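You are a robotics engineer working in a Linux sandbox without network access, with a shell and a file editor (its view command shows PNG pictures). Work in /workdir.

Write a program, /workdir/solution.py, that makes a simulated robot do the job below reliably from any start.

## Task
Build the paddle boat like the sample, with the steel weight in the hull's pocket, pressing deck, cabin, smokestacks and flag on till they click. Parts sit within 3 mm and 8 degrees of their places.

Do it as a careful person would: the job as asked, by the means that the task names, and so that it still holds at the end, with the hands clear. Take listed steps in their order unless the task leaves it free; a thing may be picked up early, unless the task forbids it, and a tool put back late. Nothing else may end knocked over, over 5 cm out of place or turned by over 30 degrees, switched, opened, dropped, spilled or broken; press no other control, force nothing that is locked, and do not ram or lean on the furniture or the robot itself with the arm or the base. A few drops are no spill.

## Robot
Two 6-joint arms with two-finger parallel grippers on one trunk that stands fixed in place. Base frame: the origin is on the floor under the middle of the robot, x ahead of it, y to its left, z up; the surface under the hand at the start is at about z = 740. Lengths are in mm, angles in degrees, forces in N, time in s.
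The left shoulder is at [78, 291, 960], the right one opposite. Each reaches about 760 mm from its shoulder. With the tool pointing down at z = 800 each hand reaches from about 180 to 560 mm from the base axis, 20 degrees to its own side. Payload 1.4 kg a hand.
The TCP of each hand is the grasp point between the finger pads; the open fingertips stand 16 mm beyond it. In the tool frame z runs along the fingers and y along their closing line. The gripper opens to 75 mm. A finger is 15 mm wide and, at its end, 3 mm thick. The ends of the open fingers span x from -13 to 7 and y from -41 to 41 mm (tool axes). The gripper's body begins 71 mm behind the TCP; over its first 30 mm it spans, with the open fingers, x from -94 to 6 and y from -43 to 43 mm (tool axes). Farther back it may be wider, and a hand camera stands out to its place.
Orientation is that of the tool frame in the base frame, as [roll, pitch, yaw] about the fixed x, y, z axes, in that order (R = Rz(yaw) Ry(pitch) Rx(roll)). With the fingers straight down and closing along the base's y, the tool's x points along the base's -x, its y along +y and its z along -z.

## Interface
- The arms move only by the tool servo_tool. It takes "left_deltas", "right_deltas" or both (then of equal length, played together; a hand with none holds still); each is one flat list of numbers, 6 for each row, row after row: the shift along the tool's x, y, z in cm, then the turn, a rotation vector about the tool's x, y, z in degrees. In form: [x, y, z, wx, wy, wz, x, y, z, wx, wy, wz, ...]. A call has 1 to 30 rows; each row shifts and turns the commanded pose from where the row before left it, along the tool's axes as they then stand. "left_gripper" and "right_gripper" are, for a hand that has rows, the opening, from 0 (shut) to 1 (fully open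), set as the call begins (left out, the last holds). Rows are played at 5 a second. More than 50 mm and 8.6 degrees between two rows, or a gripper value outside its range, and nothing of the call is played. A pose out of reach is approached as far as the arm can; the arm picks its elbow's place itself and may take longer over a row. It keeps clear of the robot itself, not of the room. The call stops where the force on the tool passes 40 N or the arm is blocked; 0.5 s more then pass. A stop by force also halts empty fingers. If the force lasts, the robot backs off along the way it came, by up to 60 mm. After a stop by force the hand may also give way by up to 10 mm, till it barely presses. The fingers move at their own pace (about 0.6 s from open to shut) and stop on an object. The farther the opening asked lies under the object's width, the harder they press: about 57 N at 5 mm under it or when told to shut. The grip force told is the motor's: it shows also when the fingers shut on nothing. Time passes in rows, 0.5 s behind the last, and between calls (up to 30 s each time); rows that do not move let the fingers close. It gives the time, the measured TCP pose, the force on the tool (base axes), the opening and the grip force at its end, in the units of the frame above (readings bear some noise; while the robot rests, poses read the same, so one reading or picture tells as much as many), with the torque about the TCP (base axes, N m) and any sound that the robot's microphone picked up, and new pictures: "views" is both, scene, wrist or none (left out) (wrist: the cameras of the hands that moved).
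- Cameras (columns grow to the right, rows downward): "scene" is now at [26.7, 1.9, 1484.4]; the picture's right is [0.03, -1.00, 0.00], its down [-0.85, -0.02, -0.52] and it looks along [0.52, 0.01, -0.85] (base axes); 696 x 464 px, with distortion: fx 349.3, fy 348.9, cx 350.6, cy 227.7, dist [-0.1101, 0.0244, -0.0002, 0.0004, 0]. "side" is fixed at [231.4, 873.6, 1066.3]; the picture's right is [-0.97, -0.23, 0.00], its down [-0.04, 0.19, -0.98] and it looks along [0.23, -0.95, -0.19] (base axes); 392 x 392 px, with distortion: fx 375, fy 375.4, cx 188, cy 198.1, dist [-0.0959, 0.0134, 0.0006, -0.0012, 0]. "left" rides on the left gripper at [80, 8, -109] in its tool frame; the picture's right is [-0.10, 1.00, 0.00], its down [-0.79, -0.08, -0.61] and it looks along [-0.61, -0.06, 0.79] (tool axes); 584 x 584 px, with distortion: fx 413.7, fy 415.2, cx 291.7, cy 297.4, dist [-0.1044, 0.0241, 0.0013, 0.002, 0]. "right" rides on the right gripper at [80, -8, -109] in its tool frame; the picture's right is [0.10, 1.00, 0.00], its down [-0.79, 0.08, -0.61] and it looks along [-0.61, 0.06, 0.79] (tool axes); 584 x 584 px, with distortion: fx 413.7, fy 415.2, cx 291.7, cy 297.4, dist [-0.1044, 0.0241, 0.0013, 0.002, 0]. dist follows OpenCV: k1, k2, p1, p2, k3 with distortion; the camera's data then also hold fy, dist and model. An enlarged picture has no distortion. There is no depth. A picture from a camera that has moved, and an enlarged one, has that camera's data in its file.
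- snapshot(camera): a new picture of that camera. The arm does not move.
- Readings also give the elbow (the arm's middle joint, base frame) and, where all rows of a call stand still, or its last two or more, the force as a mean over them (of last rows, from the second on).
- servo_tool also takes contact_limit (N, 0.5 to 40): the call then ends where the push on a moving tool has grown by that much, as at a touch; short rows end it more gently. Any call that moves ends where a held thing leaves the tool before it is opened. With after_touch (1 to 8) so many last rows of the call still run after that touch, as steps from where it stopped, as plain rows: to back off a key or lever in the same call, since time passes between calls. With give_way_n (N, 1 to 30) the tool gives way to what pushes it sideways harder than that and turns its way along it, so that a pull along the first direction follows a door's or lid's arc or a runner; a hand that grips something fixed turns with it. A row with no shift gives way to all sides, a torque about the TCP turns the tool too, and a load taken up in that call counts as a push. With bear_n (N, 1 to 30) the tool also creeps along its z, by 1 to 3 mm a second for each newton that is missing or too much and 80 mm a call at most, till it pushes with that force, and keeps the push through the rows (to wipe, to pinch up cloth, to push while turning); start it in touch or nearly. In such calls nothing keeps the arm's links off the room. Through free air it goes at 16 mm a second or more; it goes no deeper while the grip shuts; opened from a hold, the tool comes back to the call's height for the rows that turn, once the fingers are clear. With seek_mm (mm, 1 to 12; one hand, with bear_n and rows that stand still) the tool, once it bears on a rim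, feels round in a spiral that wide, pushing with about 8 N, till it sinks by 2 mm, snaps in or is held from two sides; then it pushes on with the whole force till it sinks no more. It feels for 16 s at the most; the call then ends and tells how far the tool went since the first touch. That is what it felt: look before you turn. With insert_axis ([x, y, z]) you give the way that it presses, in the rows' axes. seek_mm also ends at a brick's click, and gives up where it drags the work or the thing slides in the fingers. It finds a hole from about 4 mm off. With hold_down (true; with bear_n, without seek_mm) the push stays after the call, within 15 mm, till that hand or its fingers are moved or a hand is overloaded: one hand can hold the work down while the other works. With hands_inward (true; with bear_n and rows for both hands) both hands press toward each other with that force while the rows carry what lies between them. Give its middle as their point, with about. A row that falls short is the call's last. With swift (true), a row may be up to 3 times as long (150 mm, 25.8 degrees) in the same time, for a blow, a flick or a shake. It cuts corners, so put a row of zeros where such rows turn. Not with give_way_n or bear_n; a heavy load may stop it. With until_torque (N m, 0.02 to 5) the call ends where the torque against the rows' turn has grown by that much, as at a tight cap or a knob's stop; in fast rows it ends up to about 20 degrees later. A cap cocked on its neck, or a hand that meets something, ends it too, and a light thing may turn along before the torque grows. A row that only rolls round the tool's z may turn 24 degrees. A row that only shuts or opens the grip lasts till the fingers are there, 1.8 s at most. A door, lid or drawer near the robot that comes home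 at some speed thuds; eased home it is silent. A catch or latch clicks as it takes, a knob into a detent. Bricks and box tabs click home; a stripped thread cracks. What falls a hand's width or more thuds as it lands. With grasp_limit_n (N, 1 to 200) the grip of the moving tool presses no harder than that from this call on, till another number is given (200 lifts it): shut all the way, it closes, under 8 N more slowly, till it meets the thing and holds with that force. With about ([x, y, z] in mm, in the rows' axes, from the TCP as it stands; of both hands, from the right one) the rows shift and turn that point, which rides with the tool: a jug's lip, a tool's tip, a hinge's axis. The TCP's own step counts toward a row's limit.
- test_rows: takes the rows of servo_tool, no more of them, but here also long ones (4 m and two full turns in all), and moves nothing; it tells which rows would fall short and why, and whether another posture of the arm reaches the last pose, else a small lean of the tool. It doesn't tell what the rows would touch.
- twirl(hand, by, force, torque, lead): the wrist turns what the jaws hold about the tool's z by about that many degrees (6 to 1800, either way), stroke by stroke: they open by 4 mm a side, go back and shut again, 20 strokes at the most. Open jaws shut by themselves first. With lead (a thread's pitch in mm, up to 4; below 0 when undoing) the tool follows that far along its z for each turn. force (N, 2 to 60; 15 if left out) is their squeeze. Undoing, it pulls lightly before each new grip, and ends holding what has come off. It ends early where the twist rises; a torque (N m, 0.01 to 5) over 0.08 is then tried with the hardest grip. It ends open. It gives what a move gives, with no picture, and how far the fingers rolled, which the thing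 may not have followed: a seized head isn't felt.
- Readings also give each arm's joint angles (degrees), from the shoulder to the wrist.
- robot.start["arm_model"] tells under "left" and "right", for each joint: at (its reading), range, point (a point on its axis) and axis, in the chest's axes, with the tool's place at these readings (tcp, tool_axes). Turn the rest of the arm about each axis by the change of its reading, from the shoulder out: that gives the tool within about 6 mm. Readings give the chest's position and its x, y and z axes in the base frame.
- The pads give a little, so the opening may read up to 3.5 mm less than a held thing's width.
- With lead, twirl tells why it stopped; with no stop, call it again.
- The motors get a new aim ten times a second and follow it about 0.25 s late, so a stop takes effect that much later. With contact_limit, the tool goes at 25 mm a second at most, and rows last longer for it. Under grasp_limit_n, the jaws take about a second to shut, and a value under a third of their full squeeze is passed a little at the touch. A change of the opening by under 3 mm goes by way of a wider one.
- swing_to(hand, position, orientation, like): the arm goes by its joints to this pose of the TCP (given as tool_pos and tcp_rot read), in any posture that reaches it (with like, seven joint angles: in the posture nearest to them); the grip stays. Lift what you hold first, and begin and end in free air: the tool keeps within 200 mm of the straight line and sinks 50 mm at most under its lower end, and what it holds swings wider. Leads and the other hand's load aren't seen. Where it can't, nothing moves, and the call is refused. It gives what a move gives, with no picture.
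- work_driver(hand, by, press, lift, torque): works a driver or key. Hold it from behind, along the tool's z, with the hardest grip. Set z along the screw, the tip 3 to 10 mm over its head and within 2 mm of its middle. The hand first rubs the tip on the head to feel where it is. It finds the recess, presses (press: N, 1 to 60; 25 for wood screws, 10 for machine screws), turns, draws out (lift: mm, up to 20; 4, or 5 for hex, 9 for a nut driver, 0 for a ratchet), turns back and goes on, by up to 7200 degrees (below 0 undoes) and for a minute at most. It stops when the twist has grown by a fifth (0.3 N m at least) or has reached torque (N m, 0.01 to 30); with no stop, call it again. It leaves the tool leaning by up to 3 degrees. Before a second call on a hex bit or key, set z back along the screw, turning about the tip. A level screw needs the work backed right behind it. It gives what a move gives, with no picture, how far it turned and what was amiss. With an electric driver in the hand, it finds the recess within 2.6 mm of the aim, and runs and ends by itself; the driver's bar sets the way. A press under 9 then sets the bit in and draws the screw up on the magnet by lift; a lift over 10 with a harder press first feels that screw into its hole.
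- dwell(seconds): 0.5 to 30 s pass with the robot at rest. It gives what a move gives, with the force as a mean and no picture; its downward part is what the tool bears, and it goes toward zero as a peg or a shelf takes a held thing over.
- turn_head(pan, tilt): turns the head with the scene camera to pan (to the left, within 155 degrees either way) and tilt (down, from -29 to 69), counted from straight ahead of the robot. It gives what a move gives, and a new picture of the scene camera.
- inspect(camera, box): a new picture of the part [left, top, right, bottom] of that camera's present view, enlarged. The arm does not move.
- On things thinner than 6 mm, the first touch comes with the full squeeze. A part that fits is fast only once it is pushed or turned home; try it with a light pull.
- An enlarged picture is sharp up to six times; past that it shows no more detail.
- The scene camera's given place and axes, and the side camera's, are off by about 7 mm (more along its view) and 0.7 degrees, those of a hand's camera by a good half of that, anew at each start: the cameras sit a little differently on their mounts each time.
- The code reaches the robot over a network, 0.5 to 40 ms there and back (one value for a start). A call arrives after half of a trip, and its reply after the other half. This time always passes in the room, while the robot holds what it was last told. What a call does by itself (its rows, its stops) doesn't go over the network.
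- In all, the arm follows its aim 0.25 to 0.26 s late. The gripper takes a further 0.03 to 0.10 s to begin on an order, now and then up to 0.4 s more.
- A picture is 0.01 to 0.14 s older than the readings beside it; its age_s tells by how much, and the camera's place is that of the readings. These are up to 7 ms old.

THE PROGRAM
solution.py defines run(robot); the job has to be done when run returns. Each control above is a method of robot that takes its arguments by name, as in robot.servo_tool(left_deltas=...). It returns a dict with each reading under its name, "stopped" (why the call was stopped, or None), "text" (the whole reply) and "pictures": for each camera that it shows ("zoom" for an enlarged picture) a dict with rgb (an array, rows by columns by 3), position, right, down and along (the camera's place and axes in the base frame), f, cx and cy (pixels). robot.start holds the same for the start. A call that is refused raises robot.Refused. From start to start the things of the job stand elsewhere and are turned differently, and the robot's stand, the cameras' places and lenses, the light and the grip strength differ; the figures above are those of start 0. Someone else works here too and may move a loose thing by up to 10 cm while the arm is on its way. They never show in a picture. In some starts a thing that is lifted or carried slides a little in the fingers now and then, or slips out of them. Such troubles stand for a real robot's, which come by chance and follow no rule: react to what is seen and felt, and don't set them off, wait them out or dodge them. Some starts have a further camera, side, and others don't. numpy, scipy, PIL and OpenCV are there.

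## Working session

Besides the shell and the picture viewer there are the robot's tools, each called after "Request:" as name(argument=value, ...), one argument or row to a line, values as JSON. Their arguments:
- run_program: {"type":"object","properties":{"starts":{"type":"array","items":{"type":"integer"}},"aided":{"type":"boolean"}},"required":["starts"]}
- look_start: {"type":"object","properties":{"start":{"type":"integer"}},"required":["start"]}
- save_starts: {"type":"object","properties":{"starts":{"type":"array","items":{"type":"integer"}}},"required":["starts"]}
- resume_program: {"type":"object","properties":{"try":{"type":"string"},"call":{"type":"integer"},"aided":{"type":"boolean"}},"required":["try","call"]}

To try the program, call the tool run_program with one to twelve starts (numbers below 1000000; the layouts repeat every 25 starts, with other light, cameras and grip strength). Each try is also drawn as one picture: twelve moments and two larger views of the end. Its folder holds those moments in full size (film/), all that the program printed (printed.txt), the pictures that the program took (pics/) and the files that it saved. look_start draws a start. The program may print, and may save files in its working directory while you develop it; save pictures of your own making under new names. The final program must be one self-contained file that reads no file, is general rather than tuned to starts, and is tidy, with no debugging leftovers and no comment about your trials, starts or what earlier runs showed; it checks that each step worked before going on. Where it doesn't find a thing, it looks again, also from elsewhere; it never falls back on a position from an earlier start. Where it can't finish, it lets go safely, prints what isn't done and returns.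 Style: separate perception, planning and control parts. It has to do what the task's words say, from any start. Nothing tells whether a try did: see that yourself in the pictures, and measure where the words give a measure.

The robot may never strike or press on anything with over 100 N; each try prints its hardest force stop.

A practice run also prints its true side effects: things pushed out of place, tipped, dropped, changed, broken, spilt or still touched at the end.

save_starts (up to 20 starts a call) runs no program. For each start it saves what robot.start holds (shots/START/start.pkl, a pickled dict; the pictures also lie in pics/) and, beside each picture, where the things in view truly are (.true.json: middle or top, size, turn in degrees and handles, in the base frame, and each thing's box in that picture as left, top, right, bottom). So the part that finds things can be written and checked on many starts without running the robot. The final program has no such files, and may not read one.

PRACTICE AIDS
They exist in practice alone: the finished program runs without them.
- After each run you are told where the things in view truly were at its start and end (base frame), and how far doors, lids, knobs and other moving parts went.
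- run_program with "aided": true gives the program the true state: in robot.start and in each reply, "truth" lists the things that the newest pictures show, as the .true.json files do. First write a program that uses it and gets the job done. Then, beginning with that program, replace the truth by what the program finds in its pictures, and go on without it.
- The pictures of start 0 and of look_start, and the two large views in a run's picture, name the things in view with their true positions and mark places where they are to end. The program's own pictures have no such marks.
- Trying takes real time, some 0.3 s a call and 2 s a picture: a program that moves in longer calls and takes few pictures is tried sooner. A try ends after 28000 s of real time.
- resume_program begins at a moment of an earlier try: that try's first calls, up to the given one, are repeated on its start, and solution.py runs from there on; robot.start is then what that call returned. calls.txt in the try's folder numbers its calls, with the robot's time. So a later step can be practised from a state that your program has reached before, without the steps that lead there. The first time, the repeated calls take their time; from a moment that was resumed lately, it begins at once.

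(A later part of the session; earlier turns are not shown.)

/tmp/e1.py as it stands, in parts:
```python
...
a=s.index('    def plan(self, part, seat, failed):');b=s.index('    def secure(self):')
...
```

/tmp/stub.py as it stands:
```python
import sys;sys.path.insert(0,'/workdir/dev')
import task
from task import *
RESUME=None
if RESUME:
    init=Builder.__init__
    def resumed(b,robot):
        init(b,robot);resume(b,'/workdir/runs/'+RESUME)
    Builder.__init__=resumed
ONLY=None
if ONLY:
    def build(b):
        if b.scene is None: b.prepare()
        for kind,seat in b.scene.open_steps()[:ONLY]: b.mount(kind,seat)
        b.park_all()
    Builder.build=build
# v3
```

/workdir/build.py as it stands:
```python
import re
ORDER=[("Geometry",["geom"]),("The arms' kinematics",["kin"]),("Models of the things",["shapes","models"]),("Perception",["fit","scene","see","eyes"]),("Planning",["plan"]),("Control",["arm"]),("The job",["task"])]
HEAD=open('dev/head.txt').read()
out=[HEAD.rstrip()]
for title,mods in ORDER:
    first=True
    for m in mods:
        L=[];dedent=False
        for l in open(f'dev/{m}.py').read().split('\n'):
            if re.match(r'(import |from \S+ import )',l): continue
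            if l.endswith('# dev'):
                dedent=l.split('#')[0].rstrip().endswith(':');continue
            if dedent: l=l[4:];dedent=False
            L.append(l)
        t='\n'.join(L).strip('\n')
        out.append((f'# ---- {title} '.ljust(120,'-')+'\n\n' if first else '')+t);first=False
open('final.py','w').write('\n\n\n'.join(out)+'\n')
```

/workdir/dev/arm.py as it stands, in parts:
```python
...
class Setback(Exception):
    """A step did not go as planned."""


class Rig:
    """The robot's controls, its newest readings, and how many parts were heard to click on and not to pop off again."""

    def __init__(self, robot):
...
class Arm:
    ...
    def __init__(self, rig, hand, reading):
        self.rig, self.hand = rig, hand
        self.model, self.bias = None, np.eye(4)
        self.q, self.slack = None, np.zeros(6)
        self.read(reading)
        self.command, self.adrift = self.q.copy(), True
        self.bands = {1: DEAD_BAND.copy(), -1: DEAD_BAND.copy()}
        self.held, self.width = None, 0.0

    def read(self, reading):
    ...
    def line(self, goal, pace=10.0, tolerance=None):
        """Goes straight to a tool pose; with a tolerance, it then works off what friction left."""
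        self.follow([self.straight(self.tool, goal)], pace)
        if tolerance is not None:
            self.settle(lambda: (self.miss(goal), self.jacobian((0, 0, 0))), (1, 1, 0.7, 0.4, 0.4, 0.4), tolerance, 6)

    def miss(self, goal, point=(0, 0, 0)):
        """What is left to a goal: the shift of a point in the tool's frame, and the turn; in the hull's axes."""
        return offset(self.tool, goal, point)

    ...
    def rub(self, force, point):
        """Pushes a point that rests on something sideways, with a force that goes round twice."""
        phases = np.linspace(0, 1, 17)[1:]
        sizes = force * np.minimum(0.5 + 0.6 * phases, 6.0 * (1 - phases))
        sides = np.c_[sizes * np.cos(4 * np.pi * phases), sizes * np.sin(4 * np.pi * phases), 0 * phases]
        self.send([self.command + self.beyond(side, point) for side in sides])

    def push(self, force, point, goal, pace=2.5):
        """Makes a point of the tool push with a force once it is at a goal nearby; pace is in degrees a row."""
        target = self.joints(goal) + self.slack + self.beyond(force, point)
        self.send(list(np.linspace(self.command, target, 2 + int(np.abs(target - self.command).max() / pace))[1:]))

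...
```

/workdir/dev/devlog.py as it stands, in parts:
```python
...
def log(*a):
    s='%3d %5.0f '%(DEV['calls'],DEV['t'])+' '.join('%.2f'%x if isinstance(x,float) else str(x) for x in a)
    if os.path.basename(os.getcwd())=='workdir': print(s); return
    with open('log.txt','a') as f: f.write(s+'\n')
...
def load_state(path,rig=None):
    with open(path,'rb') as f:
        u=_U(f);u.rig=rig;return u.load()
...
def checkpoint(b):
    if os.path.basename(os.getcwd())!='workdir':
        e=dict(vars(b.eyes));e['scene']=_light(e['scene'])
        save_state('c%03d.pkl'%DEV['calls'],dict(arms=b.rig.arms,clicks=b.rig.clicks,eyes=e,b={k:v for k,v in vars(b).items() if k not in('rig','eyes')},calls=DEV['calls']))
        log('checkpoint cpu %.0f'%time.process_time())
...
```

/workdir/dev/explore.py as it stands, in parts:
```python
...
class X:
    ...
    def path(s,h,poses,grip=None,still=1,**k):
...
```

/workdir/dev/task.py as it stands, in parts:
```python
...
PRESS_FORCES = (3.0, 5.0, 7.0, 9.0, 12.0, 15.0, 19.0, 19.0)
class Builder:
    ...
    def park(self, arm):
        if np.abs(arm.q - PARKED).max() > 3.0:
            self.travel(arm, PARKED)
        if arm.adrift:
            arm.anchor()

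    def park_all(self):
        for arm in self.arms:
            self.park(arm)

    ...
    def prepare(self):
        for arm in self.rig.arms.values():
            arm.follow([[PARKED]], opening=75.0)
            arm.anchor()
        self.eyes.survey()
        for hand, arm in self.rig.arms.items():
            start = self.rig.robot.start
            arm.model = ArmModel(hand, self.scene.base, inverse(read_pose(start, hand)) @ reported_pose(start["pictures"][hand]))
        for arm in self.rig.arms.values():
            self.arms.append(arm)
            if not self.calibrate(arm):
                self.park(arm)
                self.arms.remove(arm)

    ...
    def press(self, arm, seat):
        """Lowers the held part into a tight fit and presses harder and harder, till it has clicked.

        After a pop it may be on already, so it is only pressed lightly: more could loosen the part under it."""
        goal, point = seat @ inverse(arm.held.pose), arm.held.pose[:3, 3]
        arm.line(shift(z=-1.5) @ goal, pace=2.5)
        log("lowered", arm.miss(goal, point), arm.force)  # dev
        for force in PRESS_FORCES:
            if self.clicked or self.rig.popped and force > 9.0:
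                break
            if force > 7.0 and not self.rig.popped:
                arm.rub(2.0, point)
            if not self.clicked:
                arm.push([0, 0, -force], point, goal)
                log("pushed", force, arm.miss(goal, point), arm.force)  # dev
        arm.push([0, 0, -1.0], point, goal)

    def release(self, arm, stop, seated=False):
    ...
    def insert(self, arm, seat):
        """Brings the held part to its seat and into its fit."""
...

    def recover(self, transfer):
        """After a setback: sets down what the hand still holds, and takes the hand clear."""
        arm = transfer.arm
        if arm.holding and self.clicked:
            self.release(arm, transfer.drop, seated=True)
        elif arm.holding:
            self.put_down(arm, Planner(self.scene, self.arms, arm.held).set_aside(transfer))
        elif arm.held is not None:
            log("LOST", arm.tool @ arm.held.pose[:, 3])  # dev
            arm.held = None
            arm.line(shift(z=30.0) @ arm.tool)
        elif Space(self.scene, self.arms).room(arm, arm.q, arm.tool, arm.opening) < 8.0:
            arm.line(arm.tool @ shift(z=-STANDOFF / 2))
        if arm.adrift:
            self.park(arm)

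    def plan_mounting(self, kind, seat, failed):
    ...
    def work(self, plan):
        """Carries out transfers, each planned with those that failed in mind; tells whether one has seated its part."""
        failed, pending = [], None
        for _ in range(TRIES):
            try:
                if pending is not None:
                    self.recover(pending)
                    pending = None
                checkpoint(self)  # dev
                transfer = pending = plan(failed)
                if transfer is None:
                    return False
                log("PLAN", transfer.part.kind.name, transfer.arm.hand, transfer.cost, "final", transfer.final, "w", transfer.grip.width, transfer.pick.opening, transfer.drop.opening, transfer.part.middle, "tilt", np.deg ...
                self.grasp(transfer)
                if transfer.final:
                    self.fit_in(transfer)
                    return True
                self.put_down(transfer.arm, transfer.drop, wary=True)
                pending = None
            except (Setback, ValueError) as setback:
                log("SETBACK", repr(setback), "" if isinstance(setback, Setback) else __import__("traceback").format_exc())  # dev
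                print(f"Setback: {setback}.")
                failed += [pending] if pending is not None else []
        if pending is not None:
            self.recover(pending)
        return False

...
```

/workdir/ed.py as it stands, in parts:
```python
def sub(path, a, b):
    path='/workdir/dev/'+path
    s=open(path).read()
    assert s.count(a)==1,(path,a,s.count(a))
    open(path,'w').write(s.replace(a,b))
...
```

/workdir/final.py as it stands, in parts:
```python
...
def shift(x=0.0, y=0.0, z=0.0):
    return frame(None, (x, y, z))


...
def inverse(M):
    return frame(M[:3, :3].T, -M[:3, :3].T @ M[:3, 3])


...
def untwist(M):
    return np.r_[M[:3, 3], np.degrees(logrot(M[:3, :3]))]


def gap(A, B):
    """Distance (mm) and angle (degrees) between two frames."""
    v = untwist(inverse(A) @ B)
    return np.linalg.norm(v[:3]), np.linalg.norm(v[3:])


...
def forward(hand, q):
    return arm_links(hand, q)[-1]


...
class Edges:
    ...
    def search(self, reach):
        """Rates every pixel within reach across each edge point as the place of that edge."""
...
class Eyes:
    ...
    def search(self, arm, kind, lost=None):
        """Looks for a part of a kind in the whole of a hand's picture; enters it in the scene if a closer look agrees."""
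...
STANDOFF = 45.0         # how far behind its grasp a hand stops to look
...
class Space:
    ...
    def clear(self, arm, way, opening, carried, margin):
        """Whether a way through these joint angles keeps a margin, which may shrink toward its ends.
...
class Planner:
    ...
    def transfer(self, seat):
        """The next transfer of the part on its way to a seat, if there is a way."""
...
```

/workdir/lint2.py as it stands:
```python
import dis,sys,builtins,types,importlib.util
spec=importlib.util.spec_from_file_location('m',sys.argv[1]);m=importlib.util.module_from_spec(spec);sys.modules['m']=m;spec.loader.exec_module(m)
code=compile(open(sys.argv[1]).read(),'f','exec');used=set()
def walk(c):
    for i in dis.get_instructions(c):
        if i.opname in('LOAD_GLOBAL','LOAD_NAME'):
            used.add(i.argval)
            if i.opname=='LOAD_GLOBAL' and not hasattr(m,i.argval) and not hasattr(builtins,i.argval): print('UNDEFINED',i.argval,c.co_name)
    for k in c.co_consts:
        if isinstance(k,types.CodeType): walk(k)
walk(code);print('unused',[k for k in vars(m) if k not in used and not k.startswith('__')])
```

```bash
cd /workdir; awk '$1>=480 && $1<=577' runs/060_start342/log.txt | grep -v "nudged\|camera" | cut -c1-170 | awk 'NR<45 || $1>=555'
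```

```text
480   629 checkpoint cpu 67
480   629 PLAN smokestack right 4.06 final True w 19 43.00 43.00 [322.5 -99.4  13.5] tilt [45. 45.]
480   629 route 2 32.00
482   636   placed 0.61 False [-0.2  0.9  0.2 -0.2 -0.  -0.1]
482   636 sight smokestack 1.00 [ 0.5  2.4 -0.   1.2  0.4  1. ] [95.9 76. ]
484   637   placed 0.69 False [ 0.6 -0.5 -0.3  0.1  0.1 -0. ]
484   637 sight smokestack 0.99 [-0.4  0.6 -0.1  0.4  0.2  0.2] [97.1 84.2]
485   639     nudge [ 2.4 -5.6 -4.1 -0.4  0.1 -0.1] [-0.9  0.4  0.6 -1.3 -0.6 -0.6]
486   640     nudge [-0.4 -0.8 -0.8  1.2  0.9  0.6] [-0.6  0.1  0.4  0.3 -0.  -0.6]
487   641 gripped 17.40 19
488   642 route 2 32.00
490   647   placed 0.65 False [-0.9 -0.2 -0.2  0.  -0.1 -0.2]
490   647 sight smokestack 0.99 [ 0.9  0.2  0.3  0.1 -1.8 -0.1] [99.  66.8]
491   649     nudge [  3.6  -5.5 -13.2   0.3   0.1  -0.2] [ 0.  -1.   4.4 -1.8  0.4 -0.4]
492   650     nudge [ 0.6 -0.2  2.8  1.7  1.3 -0.7] [-0.  -1.4  4.3 -1.6  0.1 -0.4]
493   651     nudge [-2.4  5.6  4.8  2.9  2.1 -1. ] [-0.  -1.9  4.8 -1.6  0.1 -0.5]
494   652     nudge [-2.5  5.3  3.6  2.8  2.3 -1.2] [-0.1 -2.   5.3 -2.8  0.  -0.5]
495   653     nudge [-2.5  5.3  5.3  2.8  2.3 -1.2] [-0.1 -0.7  5.2 -2.4  0.1 -0.1]
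496   654     nudge [-2.2  4.8  5.1  2.7  2.2 -1.2] [-0.1 -1.   5.1 -2.3  0.1 -0.2]
497   655     nudge [-2.2  4.8  5.4  2.7  2.2 -1.2] [-0.1 -1.4  5.3 -2.5  0.  -0.2]
498   656     nudge [-1.8  4.5  5.2  2.6  2.2 -1.2] [-0.1 -1.7  5.5 -2.3 -0.  -0.2]
499   656     nudge [-1.8  4.   5.5  2.4  2.3 -1.3] [-0.1 -1.9  5.1 -1.8  0.1 -0.4]
500   658     nudge [-2.1  4.7  5.4  2.6  2.3 -1.3] [-0.1 -2.   5.2 -2.4  0.1 -0.2]
502   658   placed 0.62 False [ 0.2  0.4 -0.5 -0.   0.1 -0.1]
502   658 sight smokestack 0.96 [-0.   0.1 -0.  -0.  -0.  -0. ] [93.2 61.5]
502   658 lined -0.05 [-2.   5.1  5.   2.5  2.3 -1.4]
503   660     nudge [ 1.1 -3.1  0.4  0.8  0.3  0. ] [-0.4 -3.1  5.1 -3.1  0.1  0.4]
504   661     nudge [-0.5  0.9 -8.6  2.2  0.8  0.3] [-0.3 -1.8  3.7 -1.5 -0.1  0.3]
505   662     nudge [-0.8  1.5  4.   2.4  0.9  0.3] [-0.3 -0.4  4.5 -2.  -0.1  0.1]
506   663     nudge [-0.9  1.7  4.6  2.5  1.   0.3] [-0.3 -1.1  4.7 -1.6 -0.1  0.1]
507   664     nudge [-1.6  3.1  4.6  3.   1.2  0.3] [-0.3 -1.8  5.5 -2.5 -0.1  0.1]
508   665     nudge [-1.5  3.1  5.   2.9  1.2  0.3] [-0.2 -1.9  5.3 -1.7 -0.1  0.1]
509   666     nudge [-1.5  3.   5.   2.9  1.1  0.3] [-0.3 -2.   5.3 -1.8 -0.1  0.1]
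510   667     nudge [-1.5  3.   5.   2.9  1.1  0.3] [-0.3 -2.   5.3 -1.8 -0.1  0.1]
511   668     nudge [-1.5  3.   5.   2.9  1.1  0.3] [-0.3 -2.   5.3 -1.8 -0.1  0.1]
512   669     nudge [-1.4  2.9  4.6  2.9  1.1  0.3] [-0.3 -2.1  5.4 -1.8 -0.1  0.1]
514   670   placed 0.60 False [ 0.1 -0.   0.2  0.  -0.  -0.1]
514   670 sight smokestack 0.96 [-0.  0.  0. -0. -0. -0.] [93.9 59.4]
514   670 lined -0.10 [-1.3  2.9  5.1  2.9  1.1  0.3]
515   671     nudge [ 1.4 -3.7  2.   0.7  0.4  0. ] [-0.1 -3.4  5.4 -3.1 -0.1 -0.4]
516   672     nudge [-0.7  1.1 -8.8  2.4  1.   0.1] [-0.  -2.1  4.5 -2.2 -0.   0.4]
517   673     nudge [-0.9  3.1  5.2  2.7  1.2  0.1] [-0.1 -0.2  4.8 -1.9 -0.   0.2]
518   674     nudge [-1.4  2.7  4.8  2.6  1.6 -0.4] [-0.1 -1.4  5.6 -2.4 -0.  -0.2]
519   675     nudge [-1.6  3.   4.7  2.7  1.6 -0.4] [-0.  -1.8  5.7 -2.  -0.  -0. ]
555   708     nudge [-2.   4.5  4.2  3.3  1.1 -0. ] [-0.1 -2.4  6.2 -2.8  0.   0.2]
556   709     nudge [-1.9  4.4  5.8  3.   1.1 -0.3] [-0.1 -1.5  4.9 -1.3  0.1 -0.2]
557   710     nudge [-2.1  4.9  2.9  3.2  1.3 -0.5] [-0.1 -2.1  6.1 -3.2  0.2 -0.3]
558   711     nudge [-2.   4.3  5.9  2.9  1.2 -0.6] [-0.3 -0.6  5.4 -1.6  0.1 -0.4]
559   712     nudge [-1.8  3.9  5.7  2.8  1.2 -0.6] [-0.3 -1.   5.4 -2.   0.1 -0.1]
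560   713     nudge [-1.8  3.9  5.3  2.8  1.2 -0.6] [-0.2 -1.3  5.5 -2.1  0.2 -0.1]
562   714   placed 0.68 False [ 0.4  0.7  0.4 -0.1  0.  -0. ]
562   714 sight smokestack 0.98 [-0. -0. -0. -0. -0. -0.] [95.7 65.2]
562   714 lined -0.01 [-1.2  4.1  5.   2.8  1.1 -0.7]
564   715   placed 0.65 False [ 0.2 -0.4 -0.3  0.1  0.  -0. ]
564   715 sight smokestack 0.98 [-0.  0.  0. -0. -0. -0.] [97.7 65.8]
564   715 sunk 0.80 [0. 0.] [-0.2 -0.9  8.4 -2.9 -1.2  0.7] [-8.5 -4.5  0.8]
567   721   placed 0.70 False [ 0.3 -0.5 -0.4  0.1  0.  -0.1]
567   721 sight smokestack 0.88 [-0.1  0.  -0.   0.   0.  -0. ] [74.3 72.5]
567   721 sunk 1.30 [0. 0.] [-1.   0.6  0.7 -3.5 -1.5  0.7] [1.3 0.5 1.5]
568   723 lowered [ 3.9 -8.7 -7.9 -1.2 -0.6 -0.2] [9.9 3.8 0.7]
569   724 pushed 3.00 [ 3.7 -7.1 -7.  -0.9 -0.5 -0.2] [4.1 2.4 3.5]
570   725 pushed 5.00 [ 3.5 -6.9 -5.7 -0.9 -0.4 -0.2] [7.4 3.8 7. ]
571   726 pushed 7.00 [ 3.3 -6.5 -5.4 -0.8 -0.3 -0.1] [1.9 1.  7.2]
573   731 pushed 9.00 [ 2.6 -5.  -3.9 -0.5 -0.1 -0.1] [-6.3 -3.2  6.6]
575   736 >> stopped in row 2 (right hand): the arm was blocked; the commanded pose is now the measured one
575   736 SETBACK Setback('stopped in row 2 (right hand): the arm was blocked; the commanded pose is now the measured one') 
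576   738 route 3 32.00
```

```bash
cd /workdir; cat > t60.py <<'E'
import sys,glob;sys.path.insert(0,'dev')
from task import *
from devlog import *
for f in sorted(glob.glob('runs/060_start342/v*.pkl')):
    d=load_state(f);a=d['arm']
    if a.hand=='right':
        n=int(f[-7:-4])
        if n<175 or 385<n<420 or 478<n<520 or n>575: print(n,a.q,a.command-a.q,a.model.errors[:6],a.adrift)
E
python t60.py; grep ">>" runs/060_start342/log.txt | cut -c1-200
```

```text
22 [ 31.7  43.7  82.4  20.8  91.7 -87.1] [ 0.5  1.  -0.4 -0.3  0.2 -0.3] [0. 0. 0. 0. 0. 0.] False
25 [ 21.7  48.4  97.6 -15.   84.3  87.9] [-0.3  1.3  0.5 -1.3 -0.3  0.3] [ 0.   0.   0.   1.   0.3 -1.5] False
27 [28.8 63.6 48.3 34.3 89.3  2.1] [ 0.1  0.9 -0.4  0.2  0.3 -0.4] [-0.   0.   0.   0.3  0.3 -1.9] False
137 [ 12.   28.8 127.9 -26.2  88.5   1.8] [-0.3  0.5  1.8 -1.5 -0.4 -0.2] [-0.   0.1  0.   0.2  0.2 -1.9] False
139 [ 11.6  31.6 125.5 -27.5  89.1   1.5] [-0.8  0.5  1.  -1.3 -0.  -0.8] [-0.   0.1  0.   0.3  0.1 -1.9] False
150 [33.6 68.  41.5 20.3 92.   4.8] [ 0.1 -1.4  6.1 -3.8  0.3  0.2] [-0.   0.1  0.   0.3  0.1 -1.8] False
153 [32.8 62.6 59.4  3.5 90.3  5.2] [-0.1 -2.   2.3 -1.  -0.1  0.1] [-0.   0.   0.1  0.2  0.  -1.8] False
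156 [33.4 62.5 59.4  4.  91.4  3.4] [ 0.1 -2.1  2.6 -1.2  0.2 -0.2] [-0.   0.   0.1  0.5 -0.1 -1.2] False
158 [33.4 64.3 57.   5.2 91.4  3.3] [ 0.1 -0.4  3.2 -1.6  0.1  0. ] [-0.   0.   0.1  0.5 -0.1 -1.2] False
160 [33.3 63.2 63.  -4.9 91.5  4.8] [-0.1 -0.8  3.7 -1.6 -0.   0.5] [-0.   0.   0.1  0.5 -0.1 -1.2] False
168 [33.3 65.3 56.4  3.3 91.4  3.9] [-0.1  1.3  3.3 -0.6 -0.   0. ] [-0.   0.   0.1  0.5 -0.1 -1.2] False
389 [ 19.3  42.3 100.6 -13.5  93.    4.6] [-0.1  0.3  2.3 -1.6  0.4  0.3] [ 0.   0.1 -0.1  0.6 -0.1 -1.4] False
391 [ 18.8  45.2  97.8 -14.8  92.6   4.4] [-0.6  0.3  1.2 -1.5 -0.2 -0.4] [ 0.   0.1 -0.1  0.6 -0.1 -1.5] False
398 [30.2 59.4 54.1 15.5 90.   2.1] [ 0.2 -0.9  4.5 -2.6 -0.1 -0.3] [ 0.   0.1 -0.1  0.5 -0.  -1.5] False
410 [30.4 63.9 47.6 23.3 89.5  0.7] [ 0.  -1.9  3.1 -1.5  0.1 -0.4] [-0.   0.1 -0.1  0.5 -0.1 -1.5] False
482 [ -1.2  22.5 128.6 -16.6  92.2   4.1] [-0.7  0.4  1.9 -1.4  0.  -0.3] [-0.   0.1 -0.1  0.5 -0.  -1.4] False
484 [ -1.5  25.6 128.6 -19.9  91.7   3.7] [-0.9  0.6  1.1 -1.7 -0.7 -0.7] [-0.   0.1 -0.1  0.5 -0.1 -1.4] False
490 [ 25.2  61.8  45.5  29.   75.8 -12.4] [ 0.  -0.8  3.1 -1.2 -0.5 -0.6] [-0.   0.  -0.1  0.5 -0.1 -1.4] False
502 [ 25.5  67.3  36.5  37.6  76.2 -14.4] [-0.1 -2.   5.1 -2.1  0.1 -0.2] [-0.   0.  -0.1  0.4 -0.1 -1.5] False
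514 [ 25.1  67.4  36.5  36.9  76.3 -12.4] [-0.3 -2.   5.3 -1.8 -0.1  0.1] [-0.   0.  -0.1  0.4 -0.1 -1.5] False
579 [24.  52.7 71.8 24.5 86.5 -2.8] [ 0.4  0.9 -0.  -2.5 -0.5  0.2] [-0.   0.  -0.2  0.4 -0.  -1.6] True
583 [23.4 45.9 80.7 24.6 86.5 -3.7] [-0.2 -1.3  0.9 -1.8 -0.4 -0.2] [-0.   0.  -0.2  0.5 -0.  -1.6] True
587 [ 22.9  35.7 107.1  -8.1  84.5  -3. ] [ 0.1  0.9  0.3 -0.3 -0.4 -0.4] [-0.   0.  -0.3  0.5 -0.  -1.6] False
589 [ 22.8  38.3 105.6 -10.1  84.1  -2.3] [-0.1  0.8 -0.4 -1.1 -0.4  0.2] [-0.   0.  -0.3  0.5 -0.  -1.6] False
595 [ 25.1  60.8  48.6  27.6  75.7 -12.2] [ 0.1  0.6 -0.4  0.5 -0.5 -0.6] [-0.   0.  -0.3  0.5 -0.  -1.6] False
597 [ 24.9  61.5  49.7  25.2  75.4 -12.3] [-0.   0.3  1.2 -1.  -0.5 -0.4] [-0.   0.1 -0.3  0.5 -0.  -1.6] False
599 [ 25.   61.8  49.8  25.   75.4 -12.3] [-0.1  1.   0.3 -0.1 -0.2 -0.1] [-0.   0.1 -0.3  0.5 -0.  -1.6] False
602 [ 25.   62.4  50.   24.3  75.3 -12.3] [-0.   0.5 -0.1  0.7  0.  -0.1] [-0.   0.1 -0.3  0.5 -0.  -1.7] False
605 [ 25.   61.8  52.1  22.1  75.3 -12.1] [-0.1  0.1  0.7  0.7  0.1  0. ] [-0.   0.1 -0.3  0.5 -0.  -1.7] False
609 [-8.5 63.6 45.7 70.2 84.9 97.6] [-0.3 -0.4 -0.5 -0.1  0.2  0.2] [-0.   0.  -0.3  0.5 -0.  -1.7] False
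611 [-8.7 65.2 44.7 69.  84.2 96.8] [-0.4  1.3 -1.2  0.1 -0.5 -0.5] [-0.   0.1 -0.3  0.5  0.  -1.7] False
619 [ 17.1  54.1  65.3  61.   94.6 -86.4] [ 0.1  0.9 -0.7  0.3  0.2 -0.5] [-0.   0.1 -0.3  0.5  0.  -1.7] False
621 [ 17.   55.9  66.1  58.5  94.5 -86.3] [-0.1  0.7  0.3 -0.5  0.  -0. ] [-0.   0.1 -0.3  0.5  0.  -1.7] False
625 [ 17.4  54.8  62.2  63.6  94.  -86.1] [ 0.2 -0.8 -1.2  0.5  0.1  0.4] [-0.   0.1 -0.3  0.5  0.  -1.7] False
627 [ -3.6  31.7 124.5 -19.2  52.7 -30.9] [-0.3  0.9  0.5 -1.1 -0.5  0.3] [-0.   0.1 -0.3  0.5 -0.  -1.7] False
629 [ -1.9  34.4 124.6 -25.2  53.8 -27. ] [-0.1  0.9 -0.1 -0.4  0.1  0.1] [-0.   0.2 -0.3  0.5  0.  -1.7] False
635 [ 15.6  66.2  48.8  28.5  44.5 -42.2] [ 0.1  0.8 -0.5  0.5 -0.5 -0.5] [ 0.   0.2 -0.3  0.6  0.  -1.7] False
638 [ 15.   66.3  53.2  20.9  42.6 -40. ] [-0.2  0.3 -0.3 -0.3 -0.3 -0.3] [-0.   0.2 -0.3  0.5  0.  -1.7] False
640 [ 15.   66.7  53.6  20.4  42.5 -40. ] [-0.   1.2 -0.5  0.4 -0.  -0.1] [-0.   0.2 -0.3  0.5  0.1 -1.7] False
643 [ 15.1  67.2  53.6  19.9  42.5 -40. ] [-0.1  0.8 -0.2  0.6  0.  -0. ] [-0.   0.2 -0.3  0.5  0.1 -1.7] False
646 [ 14.9  67.2  54.6  18.1  41.9 -39.2] [-0.1  0.3  0.3  1.   0.9 -0.1] [-0.   0.2 -0.3  0.5  0.1 -1.7] False
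649 [ 11.2  60.4  62.9  20.4  40.  -43.6] [-0.3 -1.1 -0.2  1.3 -0.5 -0.6] [-0.   0.2 -0.3  0.5  0.1 -1.7] False
 14    17 >> taken
 17    25 >> taken
 19    29 >> taken
 22    38 >> taken
 25    46 >> taken
 27    51 >> taken
 36    72 >> stopped in row 11 (left hand): the held thing left the tool; the commanded pose is now the measured one
130   200 >> heard: snap
382   522 >> heard: snap
476   624 >> heard: snap
575   736 >> stopped in row 2 (right hand): the arm was blocked; the commanded pose is now the measured one
603   783 >> heard: snap
644   854 >> heard: snap
```

```bash
cd /workdir; cat > t60.py <<'E'
import sys,glob,re;sys.path.insert(0,'dev')
from task import *
from devlog import *
np.set_printoptions(precision=1)
for lg in sorted(glob.glob('runs/05[5-9]*/log.txt')+glob.glob('runs/060*/log.txt')):
    t=open(lg).read()
    m=re.search(r'^ *(\d+) +\d+ >> stopped in row \d+ \((\w+) hand',t,re.M)
    if not m and not lg.endswith('0/log.txt'): continue
    n0,hand=(int(m[1]),m[2]) if m else (100,'left')
    B={0:[],1:[]}
    for f in sorted(glob.glob(lg[:-7]+'v*.pkl')):
        a=load_state(f)['arm']
        if a.hand!=hand and a.held is None:
            B[int(f[-7:-4])>n0].append(untwist(inverse(forward(a.hand,a.q))@forward(a.hand,a.command)))
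    print(lg[5:17],'stop' if m else 'none',n0,hand,[(len(b),np.median(b,0) if b else None) for b in B.values()])
E
python t60.py
```

```text
056_start294 stop 144 left [(3, array([-1.5,  0.8,  3.8, -0.3,  0.1, -0.4])), (11, array([ 1.8,  1.1,  1.7, -0.2, -0.1,  0.3]))]
056_start295 stop 36 left [(3, array([-1.5,  0.3,  1.8,  0.1,  0.1, -0. ])), (10, array([ 1.8, -2.8,  1.3,  0.4, -0.2, -0.1]))]
056_start299 stop 105 left [(3, array([-0.9,  5.1,  4.6, -0.7,  0.3, -0.3])), (5, array([ 2.1,  0.7,  0.8, -0.6, -0.5, -0. ]))]
056_start300 none 100 left [(3, array([-1.7,  4.4,  3.6, -0.5,  0.1, -0.5])), (5, array([ 2.9,  1.3,  4. , -0.4,  0.5, -0.1]))]
056_start310 none 100 left [(3, array([-0.7,  2.9, -4.3, -0.8, -0.3,  0.1])), (6, array([ 0.1, -0.6,  3.2, -0. , -0.4,  0.1]))]
057_start303 stop 36 right [(3, array([-1.4,  0. ,  4.9, -0.1,  0.2,  0.5])), (2, array([ 4. , -4.7, -0.2,  0.1,  0.2, -0.4]))]
058_start320 none 100 left [(3, array([-1.7, -1.9,  3.1,  0.5,  0.1, -0.1])), (10, array([-0.3, -1.1,  3. ,  0.1, -0.3,  0. ]))]
059_start330 none 100 left [(6, array([-2. ,  1.2, -0.3,  0.1,  0.2, -0.2])), (11, array([-0.4, -2.1,  5.3, -0. ,  0.3, -0.4]))]
059_start340 none 100 left [(14, array([-1. ,  0.4,  3.9, -0.1,  0.1, -0. ])), (18, array([ 1.4, -0.3,  3.5,  0.4,  0.4,  0.1]))]
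060_start342 stop 36 left [(3, array([-2.3, -0.1,  5.1,  0.2,  0.1, -0.5])), (16, array([ 6.2, -1.1,  0.3, -0. ,  0.1,  0.1]))]
060_start350 none 100 left [(3, array([-2. ,  1.6,  4.5, -0. ,  0.2, -0.5])), (5, array([ 0.5,  0.8,  4.1, -0.3,  0.3,  0.1]))]
060_start360 none 100 left [(3, array([-1.4, -2.3,  5.2,  0.7, -0.1,  0.1])), (6, array([-0. , -1.4,  2.6,  0.2, -0.3, -0. ]))]
```

```bash
cd /workdir; cp -r dev /tmp/dev_bak13; cat > /tmp/e.py <<'E'
from ed import *
sub('arm.py','''    """A step did not go as planned."""
''','''    """A step did not go as planned."""


class Blocked(Setback):
    """An arm could not go on against what it touches."""
''')
sub('arm.py','''                self.command, self.adrift = self.q.copy(), True
                if "left the tool" in reply["text"]:
                    self.width = np.inf
                raise Setback(reply["stopped"] or "a row was out of reach")''','''                for arm in self.rig.arms.values():
                    arm.command, arm.adrift = arm.q.copy(), True
                if "left the tool" in reply["text"]:
                    self.width = np.inf
                raise (Blocked if "was blocked" in reply["text"] else Setback)(reply["stopped"] or "a row was out of reach")''')
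sub('task.py','''        for force in PRESS_FORCES:
            if self.clicked or self.rig.popped and force > 9.0:
                break
            if force > 7.0 and not self.rig.popped:
                arm.rub(2.0, point)
            if not self.clicked:
                arm.push([0, 0, -force], point, goal)
                log("pushed", force, arm.miss(goal, point), arm.force)  # dev
        arm.push([0, 0, -1.0], point, goal)
''','''        with suppress(Blocked):
            for force in PRESS_FORCES:
                if self.clicked or self.rig.popped and force > 9.0:
                    break
                if force > 7.0 and not self.rig.popped:
                    arm.rub(2.0, point)
                if not self.clicked:
                    arm.push([0, 0, -force], point, goal)
                    log("pushed", force, arm.miss(goal, point), arm.force)  # dev
            arm.push([0, 0, -1.0], point, goal)
''')
sub('task.py','''    def recover(self, transfer):
        """After a setback: sets down what the hand still holds, and takes the hand clear."""
        arm = transfer.arm
        if arm.holding and self.clicked:
''','''    def may_be_fast(self, transfer):
        """Whether the held part may have clicked on, so that lifting it could take others along."""
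        arm = transfer.arm
        return self.clicked or self.rig.popped and transfer.final and gap(arm.tool @ arm.held.pose, transfer.drop.pose)[0] < 6.0

    def recover(self, transfer):
        """After a setback: sets down what the hand still holds, and takes the hand clear."""
        arm = transfer.arm
        if arm.holding and self.may_be_fast(transfer):
''')
sub('task.py','''            arm.line(arm.tool @ shift(z=-STANDOFF / 2))
        if arm.adrift:
            self.park(arm)
''','''            arm.line(arm.tool @ shift(z=-STANDOFF / 2))
''')
sub('task.py','''                    pending = None
                checkpoint(self)  # dev
''','''                    pending = None
                if any(arm.adrift for arm in self.arms):
                    self.park_all()
                checkpoint(self)  # dev
''')
E
PYTHONPATH=. python /tmp/e.py; cat ed.py; sed -n 30,290p dev/eyes.py
```

```text
def sub(path, a, b):
    path='/workdir/dev/'+path
    s=open(path).read()
    assert s.count(a)==1,(path,a,s.count(a))
    open(path,'w').write(s.replace(a,b))
def between(path, a, b, new):
    """replace from the start of a up to the start of b"""
    path='/workdir/dev/'+path
    s=open(path).read()
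    assert s.count(a)==1,(path,a,s.count(a))
    i=s.index(a); j=s.index(b,i+1) if b else len(s)
    open(path,'w').write(s[:i]+new+s[j:])
        starts += [(part.pose, (0, 0, 0, 0, angle, 0)) for angle in (-15, 15)]
    elif not part.plain:
        view = unit(camera.M[:3, 3] - part.middle)
        starts += [(pose, np.zeros(6)) for pose in propped(kind, part.pose) if (pose @ inverse(part.pose))[:3, 2] @ view > 0.25]
    starts += [(part.pose, aside) for aside in 6.0 * np.vstack([np.eye(3, 6), -np.eye(3, 6)])]
    first, tries = camera.M, []
    for guess, aside in starts:
        camera.M = first
        tries.append((finder.fit(kind, guess, spread, carrier, aside), camera.M, camera.covariance, finder.matches))
        if tries[-1][0].score > (0.62 if part.plain and not carrier else kind.plain):
            break
    seen, camera.M, camera.covariance, finder.matches = max(tries, key=lambda fit: fit[0].score)
    return seen


def outline_support(matches):
    """The share of all the matched outlines that the picture bears out; little outline counts as little support."""
    lengths = np.array([match.lengths[match.outline].sum() for match in matches])
    return lengths @ [match.support() for match in matches] / (lengths.sum() + 60.0)


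class Eyes:
    """Takes the pictures, and from them keeps the scene and the arms' models true. It moves no arm."""

    def __init__(self, rig):
        self.rig, self.scene = rig, None
        self.lenses = rig.robot.start["pictures"]
        self.white = {}
        self.unseen = table_points(20.0)

    def head_view(self, pan):
        return self.rig.call("turn_head", pan=float(pan), tilt=HEAD_TILT)["pictures"]["scene"]

    def find_hull(self):
        """The robot's base in the hull's frame, roughly."""
        for pan in (0, -40, 40):
            data = self.head_view(pan)
            for hull in Finder(Picture(data, white=whiteness(data["rgb"])), [], BOARD_HEIGHT).find(EMPTY_HULL):
                return inverse(hull.pose)
        raise Setback("the hull is not in sight")

    def head_picture(self, base, boat):
        """A sharp picture of the whole bench, placed by the boats, with the base that follows from it."""
        x, y, _ = inverse(base)[:3, 3]
        lens = self.head_view(np.degrees(np.arctan2(y, x)))
        points = np.vstack([table_points(20.0) + [0, 0, z] for z in (TABLE_TOP, 40.0)])
        pixels = lens_pixels(lens, apply(inverse(base @ reported_pose(lens)), points))
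        size = np.array(lens["rgb"].shape[1::-1])
        tile, low, high = size // 4, np.maximum(pixels.min(0), 0), np.minimum(pixels.max(0), size)
        counts = np.ceil((high - low - 10) / (tile - 10)).astype(int)
        tiles = []
        for left in np.linspace(low[0], high[0] - tile[0], counts[0]):
            for top in np.linspace(low[1], high[1] - tile[1], counts[1]):
                corner = np.maximum([left, top], 0).astype(int)
                if ((pixels > corner) & (pixels < corner + tile)).all(1).sum() > 5:
                    tiles.append(self.rig.call("inspect", camera="scene", box=np.r_[corner, corner + tile].tolist())["pictures"]["zoom"])
        picture, base, support = place_head(mosaic(tiles), base, boat)
        log("head", support)  # dev
        if support < 0.4:
            raise Setback("the boat does not look as it should")
        return picture, base

    def survey(self):
        """Finds the loose parts with the head camera. The arms must be parked."""
        if self.scene is None:
            picture, base = self.head_picture(self.find_hull(), HULL)
            self.scene = Scene(base)
        else:
            picture, _ = self.head_picture(self.scene.base, self.scene.boat)
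        scene = self.scene
        earlier, scene.loose = scene.loose, []
        arms = scene.arms_body({hand: arm.q for hand, arm in self.rig.arms.items()})
        finder = Finder(picture, scene.bodies() + [arms])
        for kind in SEARCH_ORDER:
            scene.loose += finder.find(kind, scene.lacking(kind))
        for kind, seat in scene.open_steps()[:1]:
            if scene.lacking(kind):
                seen = finder.fit(kind, seat, SET_DOWN)
                log("at seat", kind.name, seen.score, seen.pose[:3, 3] - seat[:3, 3])  # dev
                scene.loose += [seen] if seen.score > kind.sure else []
        points = table_points(20.0)
        pixels = picture.project(points)
        self.unseen = points[~picture.inside(pixels) | (cast(picture, scene.bodies()[:3] + [arms], pixels)[2] >= 0)]
        for part in earlier:
            if scene.lacking(part.kind) and all(np.linalg.norm(part.middle - other.middle) > 17 for other in scene.loose):
                scene.loose.append(part)
        log_survey(picture, scene)  # dev

    def review(self):
        """Looks at the boat with the head. A part that a later step has shifted in its loose fit counts as loose again."""
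        scene = self.scene
        picture, _ = self.head_picture(scene.base, scene.boat)
        for kind, seat in BUILD_ORDER:
            if kind in (AXLE, RING):
                part = next(part for part in scene.built if part.kind is kind)
                scene.set_built(other for other in scene.built if other is not part)
                finder = Finder(picture, scene.bodies())
                seen = finder.fit(kind, part.pose, SEATED)
                if kind is AXLE:
                    seen.pose = shift(*AXLE_NEARER * unit(scene.base[:3, 3] * [-1, -1, 0])) @ seen.pose
                log("REVIEW", kind.name, seen.score, seen.pose[:3, 3] - seat[:3, 3])  # dev
                log_picture("review", picture, finder.matches, False)  # dev
                if seen.score > HELD_SURE and np.hypot(*seat_error(kind, seen.pose, seat)[:2]) < 2.1:
                    scene.set_built(scene.built + [part])
                else:
                    scene.loose.append(seen)

    def hand_bodies(self, arm, camera, matched=False):
        tool = [camera, inverse(arm.model.mount)]
        return ([Body(shape, tool + [shift(y=side * arm.opening / 2)], matched) for side, shape in FINGERS.items()]
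                + [Body(CARRIAGE, tool, False)])

    def hand_picture(self, arm, focus=None):
        """A picture from a hand's camera, enlarged on some points or whole, and that camera's pose to be fitted."""
        expected, covariance, _ = arm.model.expect(arm.angles)
        camera = Pose(expected, covariance)
        camera.M = arm.bias @ expected
        lens = self.lenses[arm.hand]
        if focus is None:
            data = self.rig.call("snapshot", camera=arm.hand)["pictures"][arm.hand]
        else:
            size = lens["rgb"].shape[0]
            pixels = np.clip(lens_pixels(lens, apply(inverse(camera.M), focus)), 0, size)
            half = np.clip(np.ptp(pixels, axis=0).max() / 2, size / 7, size / 2)
            middle = np.clip((pixels.min(0) + pixels.max(0)) / 2, half, size - half)
            corner = (middle - half).astype(int)
            data = self.rig.call("inspect", camera=arm.hand, box=np.r_[corner, corner + int(2 * half)].tolist())["pictures"]["zoom"]
        white = self.white.setdefault(arm.hand, whiteness(data["rgb"]))
        dump_view(data, arm, self, camera)  # dev
        return Picture(data, [camera], white), camera

    def accept(self, arm, camera):
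        """Takes a fitted camera as the truth of where the hand is."""
        log("  camera", untwist(inverse(camera.prior) @ camera.M))  # dev
        arm.model.learn(arm.angles, camera.M, camera.covariance)
        arm.bias = camera.M @ inverse(arm.model.expect(arm.angles)[0])

    def fit_mount(self, arm, picture):
        """Finds how the camera sits on the hand, from the open fingers in its picture."""
        mount = Pose(arm.model.rated_mount, [2.5, 2.5, 4.0, 0.3, 0.3, 0.3])
        chain, picture.chain = picture.chain, [mount]
        matches = align([picture], [Body(shape, [shift(y=side * arm.opening / 2)]) for side, shape in FINGERS.items()]
                        + [Body(CARRIAGE, [UPRIGHT], False)], (25.0, 15.0, 8.0, 5.0))
        log("mount", untwist(inverse(mount.prior) @ mount.M), np.array([100 * m.support(2.5) for m in matches]))  # dev
        log_picture("mount", picture, matches)  # dev
        arm.model.rated_mount, picture.chain = mount.M, chain

    def sight_boats(self, arm, first=False):
        """Learns where the hand is from the boats in its picture; tells whether they were seen well."""
        picture, camera = self.hand_picture(arm)
        if first:
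            self.fit_mount(arm, picture)
            camera = Pose(*arm.model.expect(arm.angles)[:2])
            picture.chain = [camera]
        bodies, hand = self.scene.bodies(matched=True), self.hand_bodies(arm, camera)
        recentre(picture, camera, bodies[:2], hand)
        matches = align([picture], bodies + hand, (20.0, 12.0, 7.0, 4.0, 3.0))
        support = outline_support(matches)
        log("boats", support)  # dev
        log_picture("boats", picture, matches)  # dev
        if support > 0.55:
            self.accept(arm, camera)
        return support > 0.55

    def place_camera(self, arm, picture, screens):
        """Fits a hand's camera to the boats, with some bodies in the way; returns the boats as bodies.

        Where they do not show as expected, the arm's model is doubted and they are sought farther off."""
        camera, boats = picture.chain[0], self.scene.bodies(matched=True)[:2]
        start, reaches = camera.M, scale_at(picture, arm.tool[:3, 3]) * np.array([7.0, 4.0, 2.0, 1.0])
        matches = align([picture], boats + screens, reaches[2:], 250)
        best = (outline_support(matches), camera.M, camera.information, arm.model)
        doubted = arm.model.doubted()
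        for by_colour in (False, True):
            if matches and best[0] < 0.65:
                camera.M, camera.information = start, np.linalg.inv(doubted.expect(arm.angles)[1])
                if by_colour:
                    recentre(picture, camera, boats, screens)
                support = outline_support(align([picture], boats + screens, reaches, 250))
                if support > max(best[0] + 0.12, 0.45):
                    best = (support, camera.M, camera.information, doubted)
        log("  placed", best[0], best[3] is doubted, untwist(inverse(start) @ best[1]))  # dev
        support, camera.M, camera.information, arm.model = best
        return self.scene.bodies(matched=support > 0.25)[:2]

    def finder(self, arm, focus, part):
        """A finder for one part, loose or held, in an enlarged picture from a hand's camera."""
        picture, camera = self.hand_picture(arm, focus)
        others = self.scene.bodies(part)[2:] + self.hand_bodies(arm, camera)
        own = Body(part.kind.shape, [camera, inverse(arm.model.mount), part.pose], False) if part is arm.held else part.body()
        return Finder(picture, self.place_camera(arm, picture, others + [own]) + others)

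    def sight(self, arm, part, spread=None):
        """Fits a part that is not in the hand, starting from where it was; tells whether it is there.

        One that is mostly hidden is taken to be there."""
        finder = self.finder(arm, corners_of(part.kind, part.pose, 14.0 if spread is None else 25.0), part)
        if self.scene.hidden(part, arm.eye) > HIDDEN:
            return self.take(arm, finder, part, Part(part.kind, part.pose, 1.0), CLOSE_SURE)
        return self.take(arm, finder, part, best_fit(finder, part, spread), CLOSE_SURE)

    def sight_held(self, arm, seat):
        """Fits the part in the hand, together with the boat under it; tells whether it is there."""
        part, kind = arm.held, arm.held.kind
        placed = Part(kind, arm.tool @ part.pose)
        finder = self.finder(arm, np.vstack([corners_of(kind, placed.pose, 8.0), corners_of(kind, seat, 24.0)]), part)
        camera = finder.picture.chain[0]
        carrier = [camera, inverse(arm.model.mount)]
        guess = Part(kind, shift(*-part.felt) @ part.pose, 1.0)
        if self.scene.hidden(placed, arm.eye) > HIDDEN / 2:
            seen = guess
        elif not part.score:
            seen = best_fit(finder, guess, HELD, carrier)
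        else:
            seen = finder.fit(kind, guess.pose, UNMOVED, carrier)
            if seen.score < part.score - 0.15 or np.any(np.array(gap(seen.pose, guess.pose)) > (0.4, 1.2)):
                slid = best_fit(finder, guess, HELD, carrier)
                seen = slid if slid.score > seen.score + 0.05 else seen
        return self.take(arm, finder, part, Part(kind, shift(*part.felt) @ seen.pose, seen.score), HELD_SURE)

    def spot_taken(self, arm, rest):
        """Whether something coloured shows on the board where the held part is to be laid."""
        corners = corners_of(arm.held.kind, rest, 10.0)
        picture, camera = self.hand_picture(arm, corners)
        x, y = np.meshgrid(*[np.arange(column.min(), column.max(), 2.0) for column in corners.T[:2]])
        points = np.stack([x, y, 0 * x], -1)
        pixels = picture.project(points)
        known = self.scene.bodies() + self.hand_bodies(arm, camera) + [Body(arm.held.kind.shape, [arm.tool @ arm.held.pose])]
        bare = (cast(picture, known, pixels.reshape(-1, 2))[2] < 0).reshape(x.shape) & picture.inside(pixels) & within(BOARD, points)
        coloured = np.max([likeness(picture.sample(pixels), colour) for colour in (RED, ORANGE, YELLOW, GREEN)], axis=0) > 0.5
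        log("spot", bare.sum(), (bare & coloured).sum())  # dev
        log_picture("spot", picture, [])  # dev
        return cv2.erode(np.uint8(bare & coloured), np.ones((5, 5), np.uint8), borderValue=0).any()

    def take(self, arm, finder, part, seen, least):
        """Takes a sighting as the truth about a part and the hand, if it is good enough."""
        log("sight", part.kind.name, seen.score, untwist(inverse(part.pose) @ seen.pose), np.array([100 * m.support() for m in finder.matches]))  # dev
        log_picture(part.kind.name, finder.picture, finder.matches)  # dev
        if seen.score > least:
            part.pose, part.score = unspun(part.kind, seen.pose, part.pose), seen.score
            part.plain |= seen.score > part.kind.plain
            self.accept(arm, finder.picture.chain[0])
        return seen.score > least

    def search(self, arm, kind, lost=None):
        """Looks for a part of a kind in the whole of a hand's picture; enters it in the scene if a closer look agrees."""
        picture, camera = self.hand_picture(arm)
        if lost in self.scene.loose:
            self.scene.loose.remove(lost)
        self.place_camera(arm, picture, self.scene.bodies()[2:] + self.hand_bodies(arm, camera))
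        picture.chain = [camera.M]
        bodies = self.scene.bodies() + self.hand_bodies(arm, camera.M)
        log_picture("search", picture, [])  # dev
        for level in (None,) + self.scene.levels() * bool(picture.inside(picture.project(HULL.centre))):
            spread = level and LEANING
            for part in Finder(picture, bodies, level).find(kind, 2, FAINT, spread):
                log("search", level, kind.name, part.score, part.middle)  # dev
                if level is None or box_gap(part.middle[:2], HULL.low[:2], HULL.high[:2]) < 5.0:
                    finder = self.finder(arm, corners_of(kind, part.pose, 14.0), part)
                    if self.take(arm, finder, part, best_fit(finder, part, spread), kind.sure):
                        return self.scene.loose.append(part)
```

```bash
cd /workdir; python build.py; python lint2.py final.py; cp /tmp/stub.py solution.py
```

```text
unused ['run']
```

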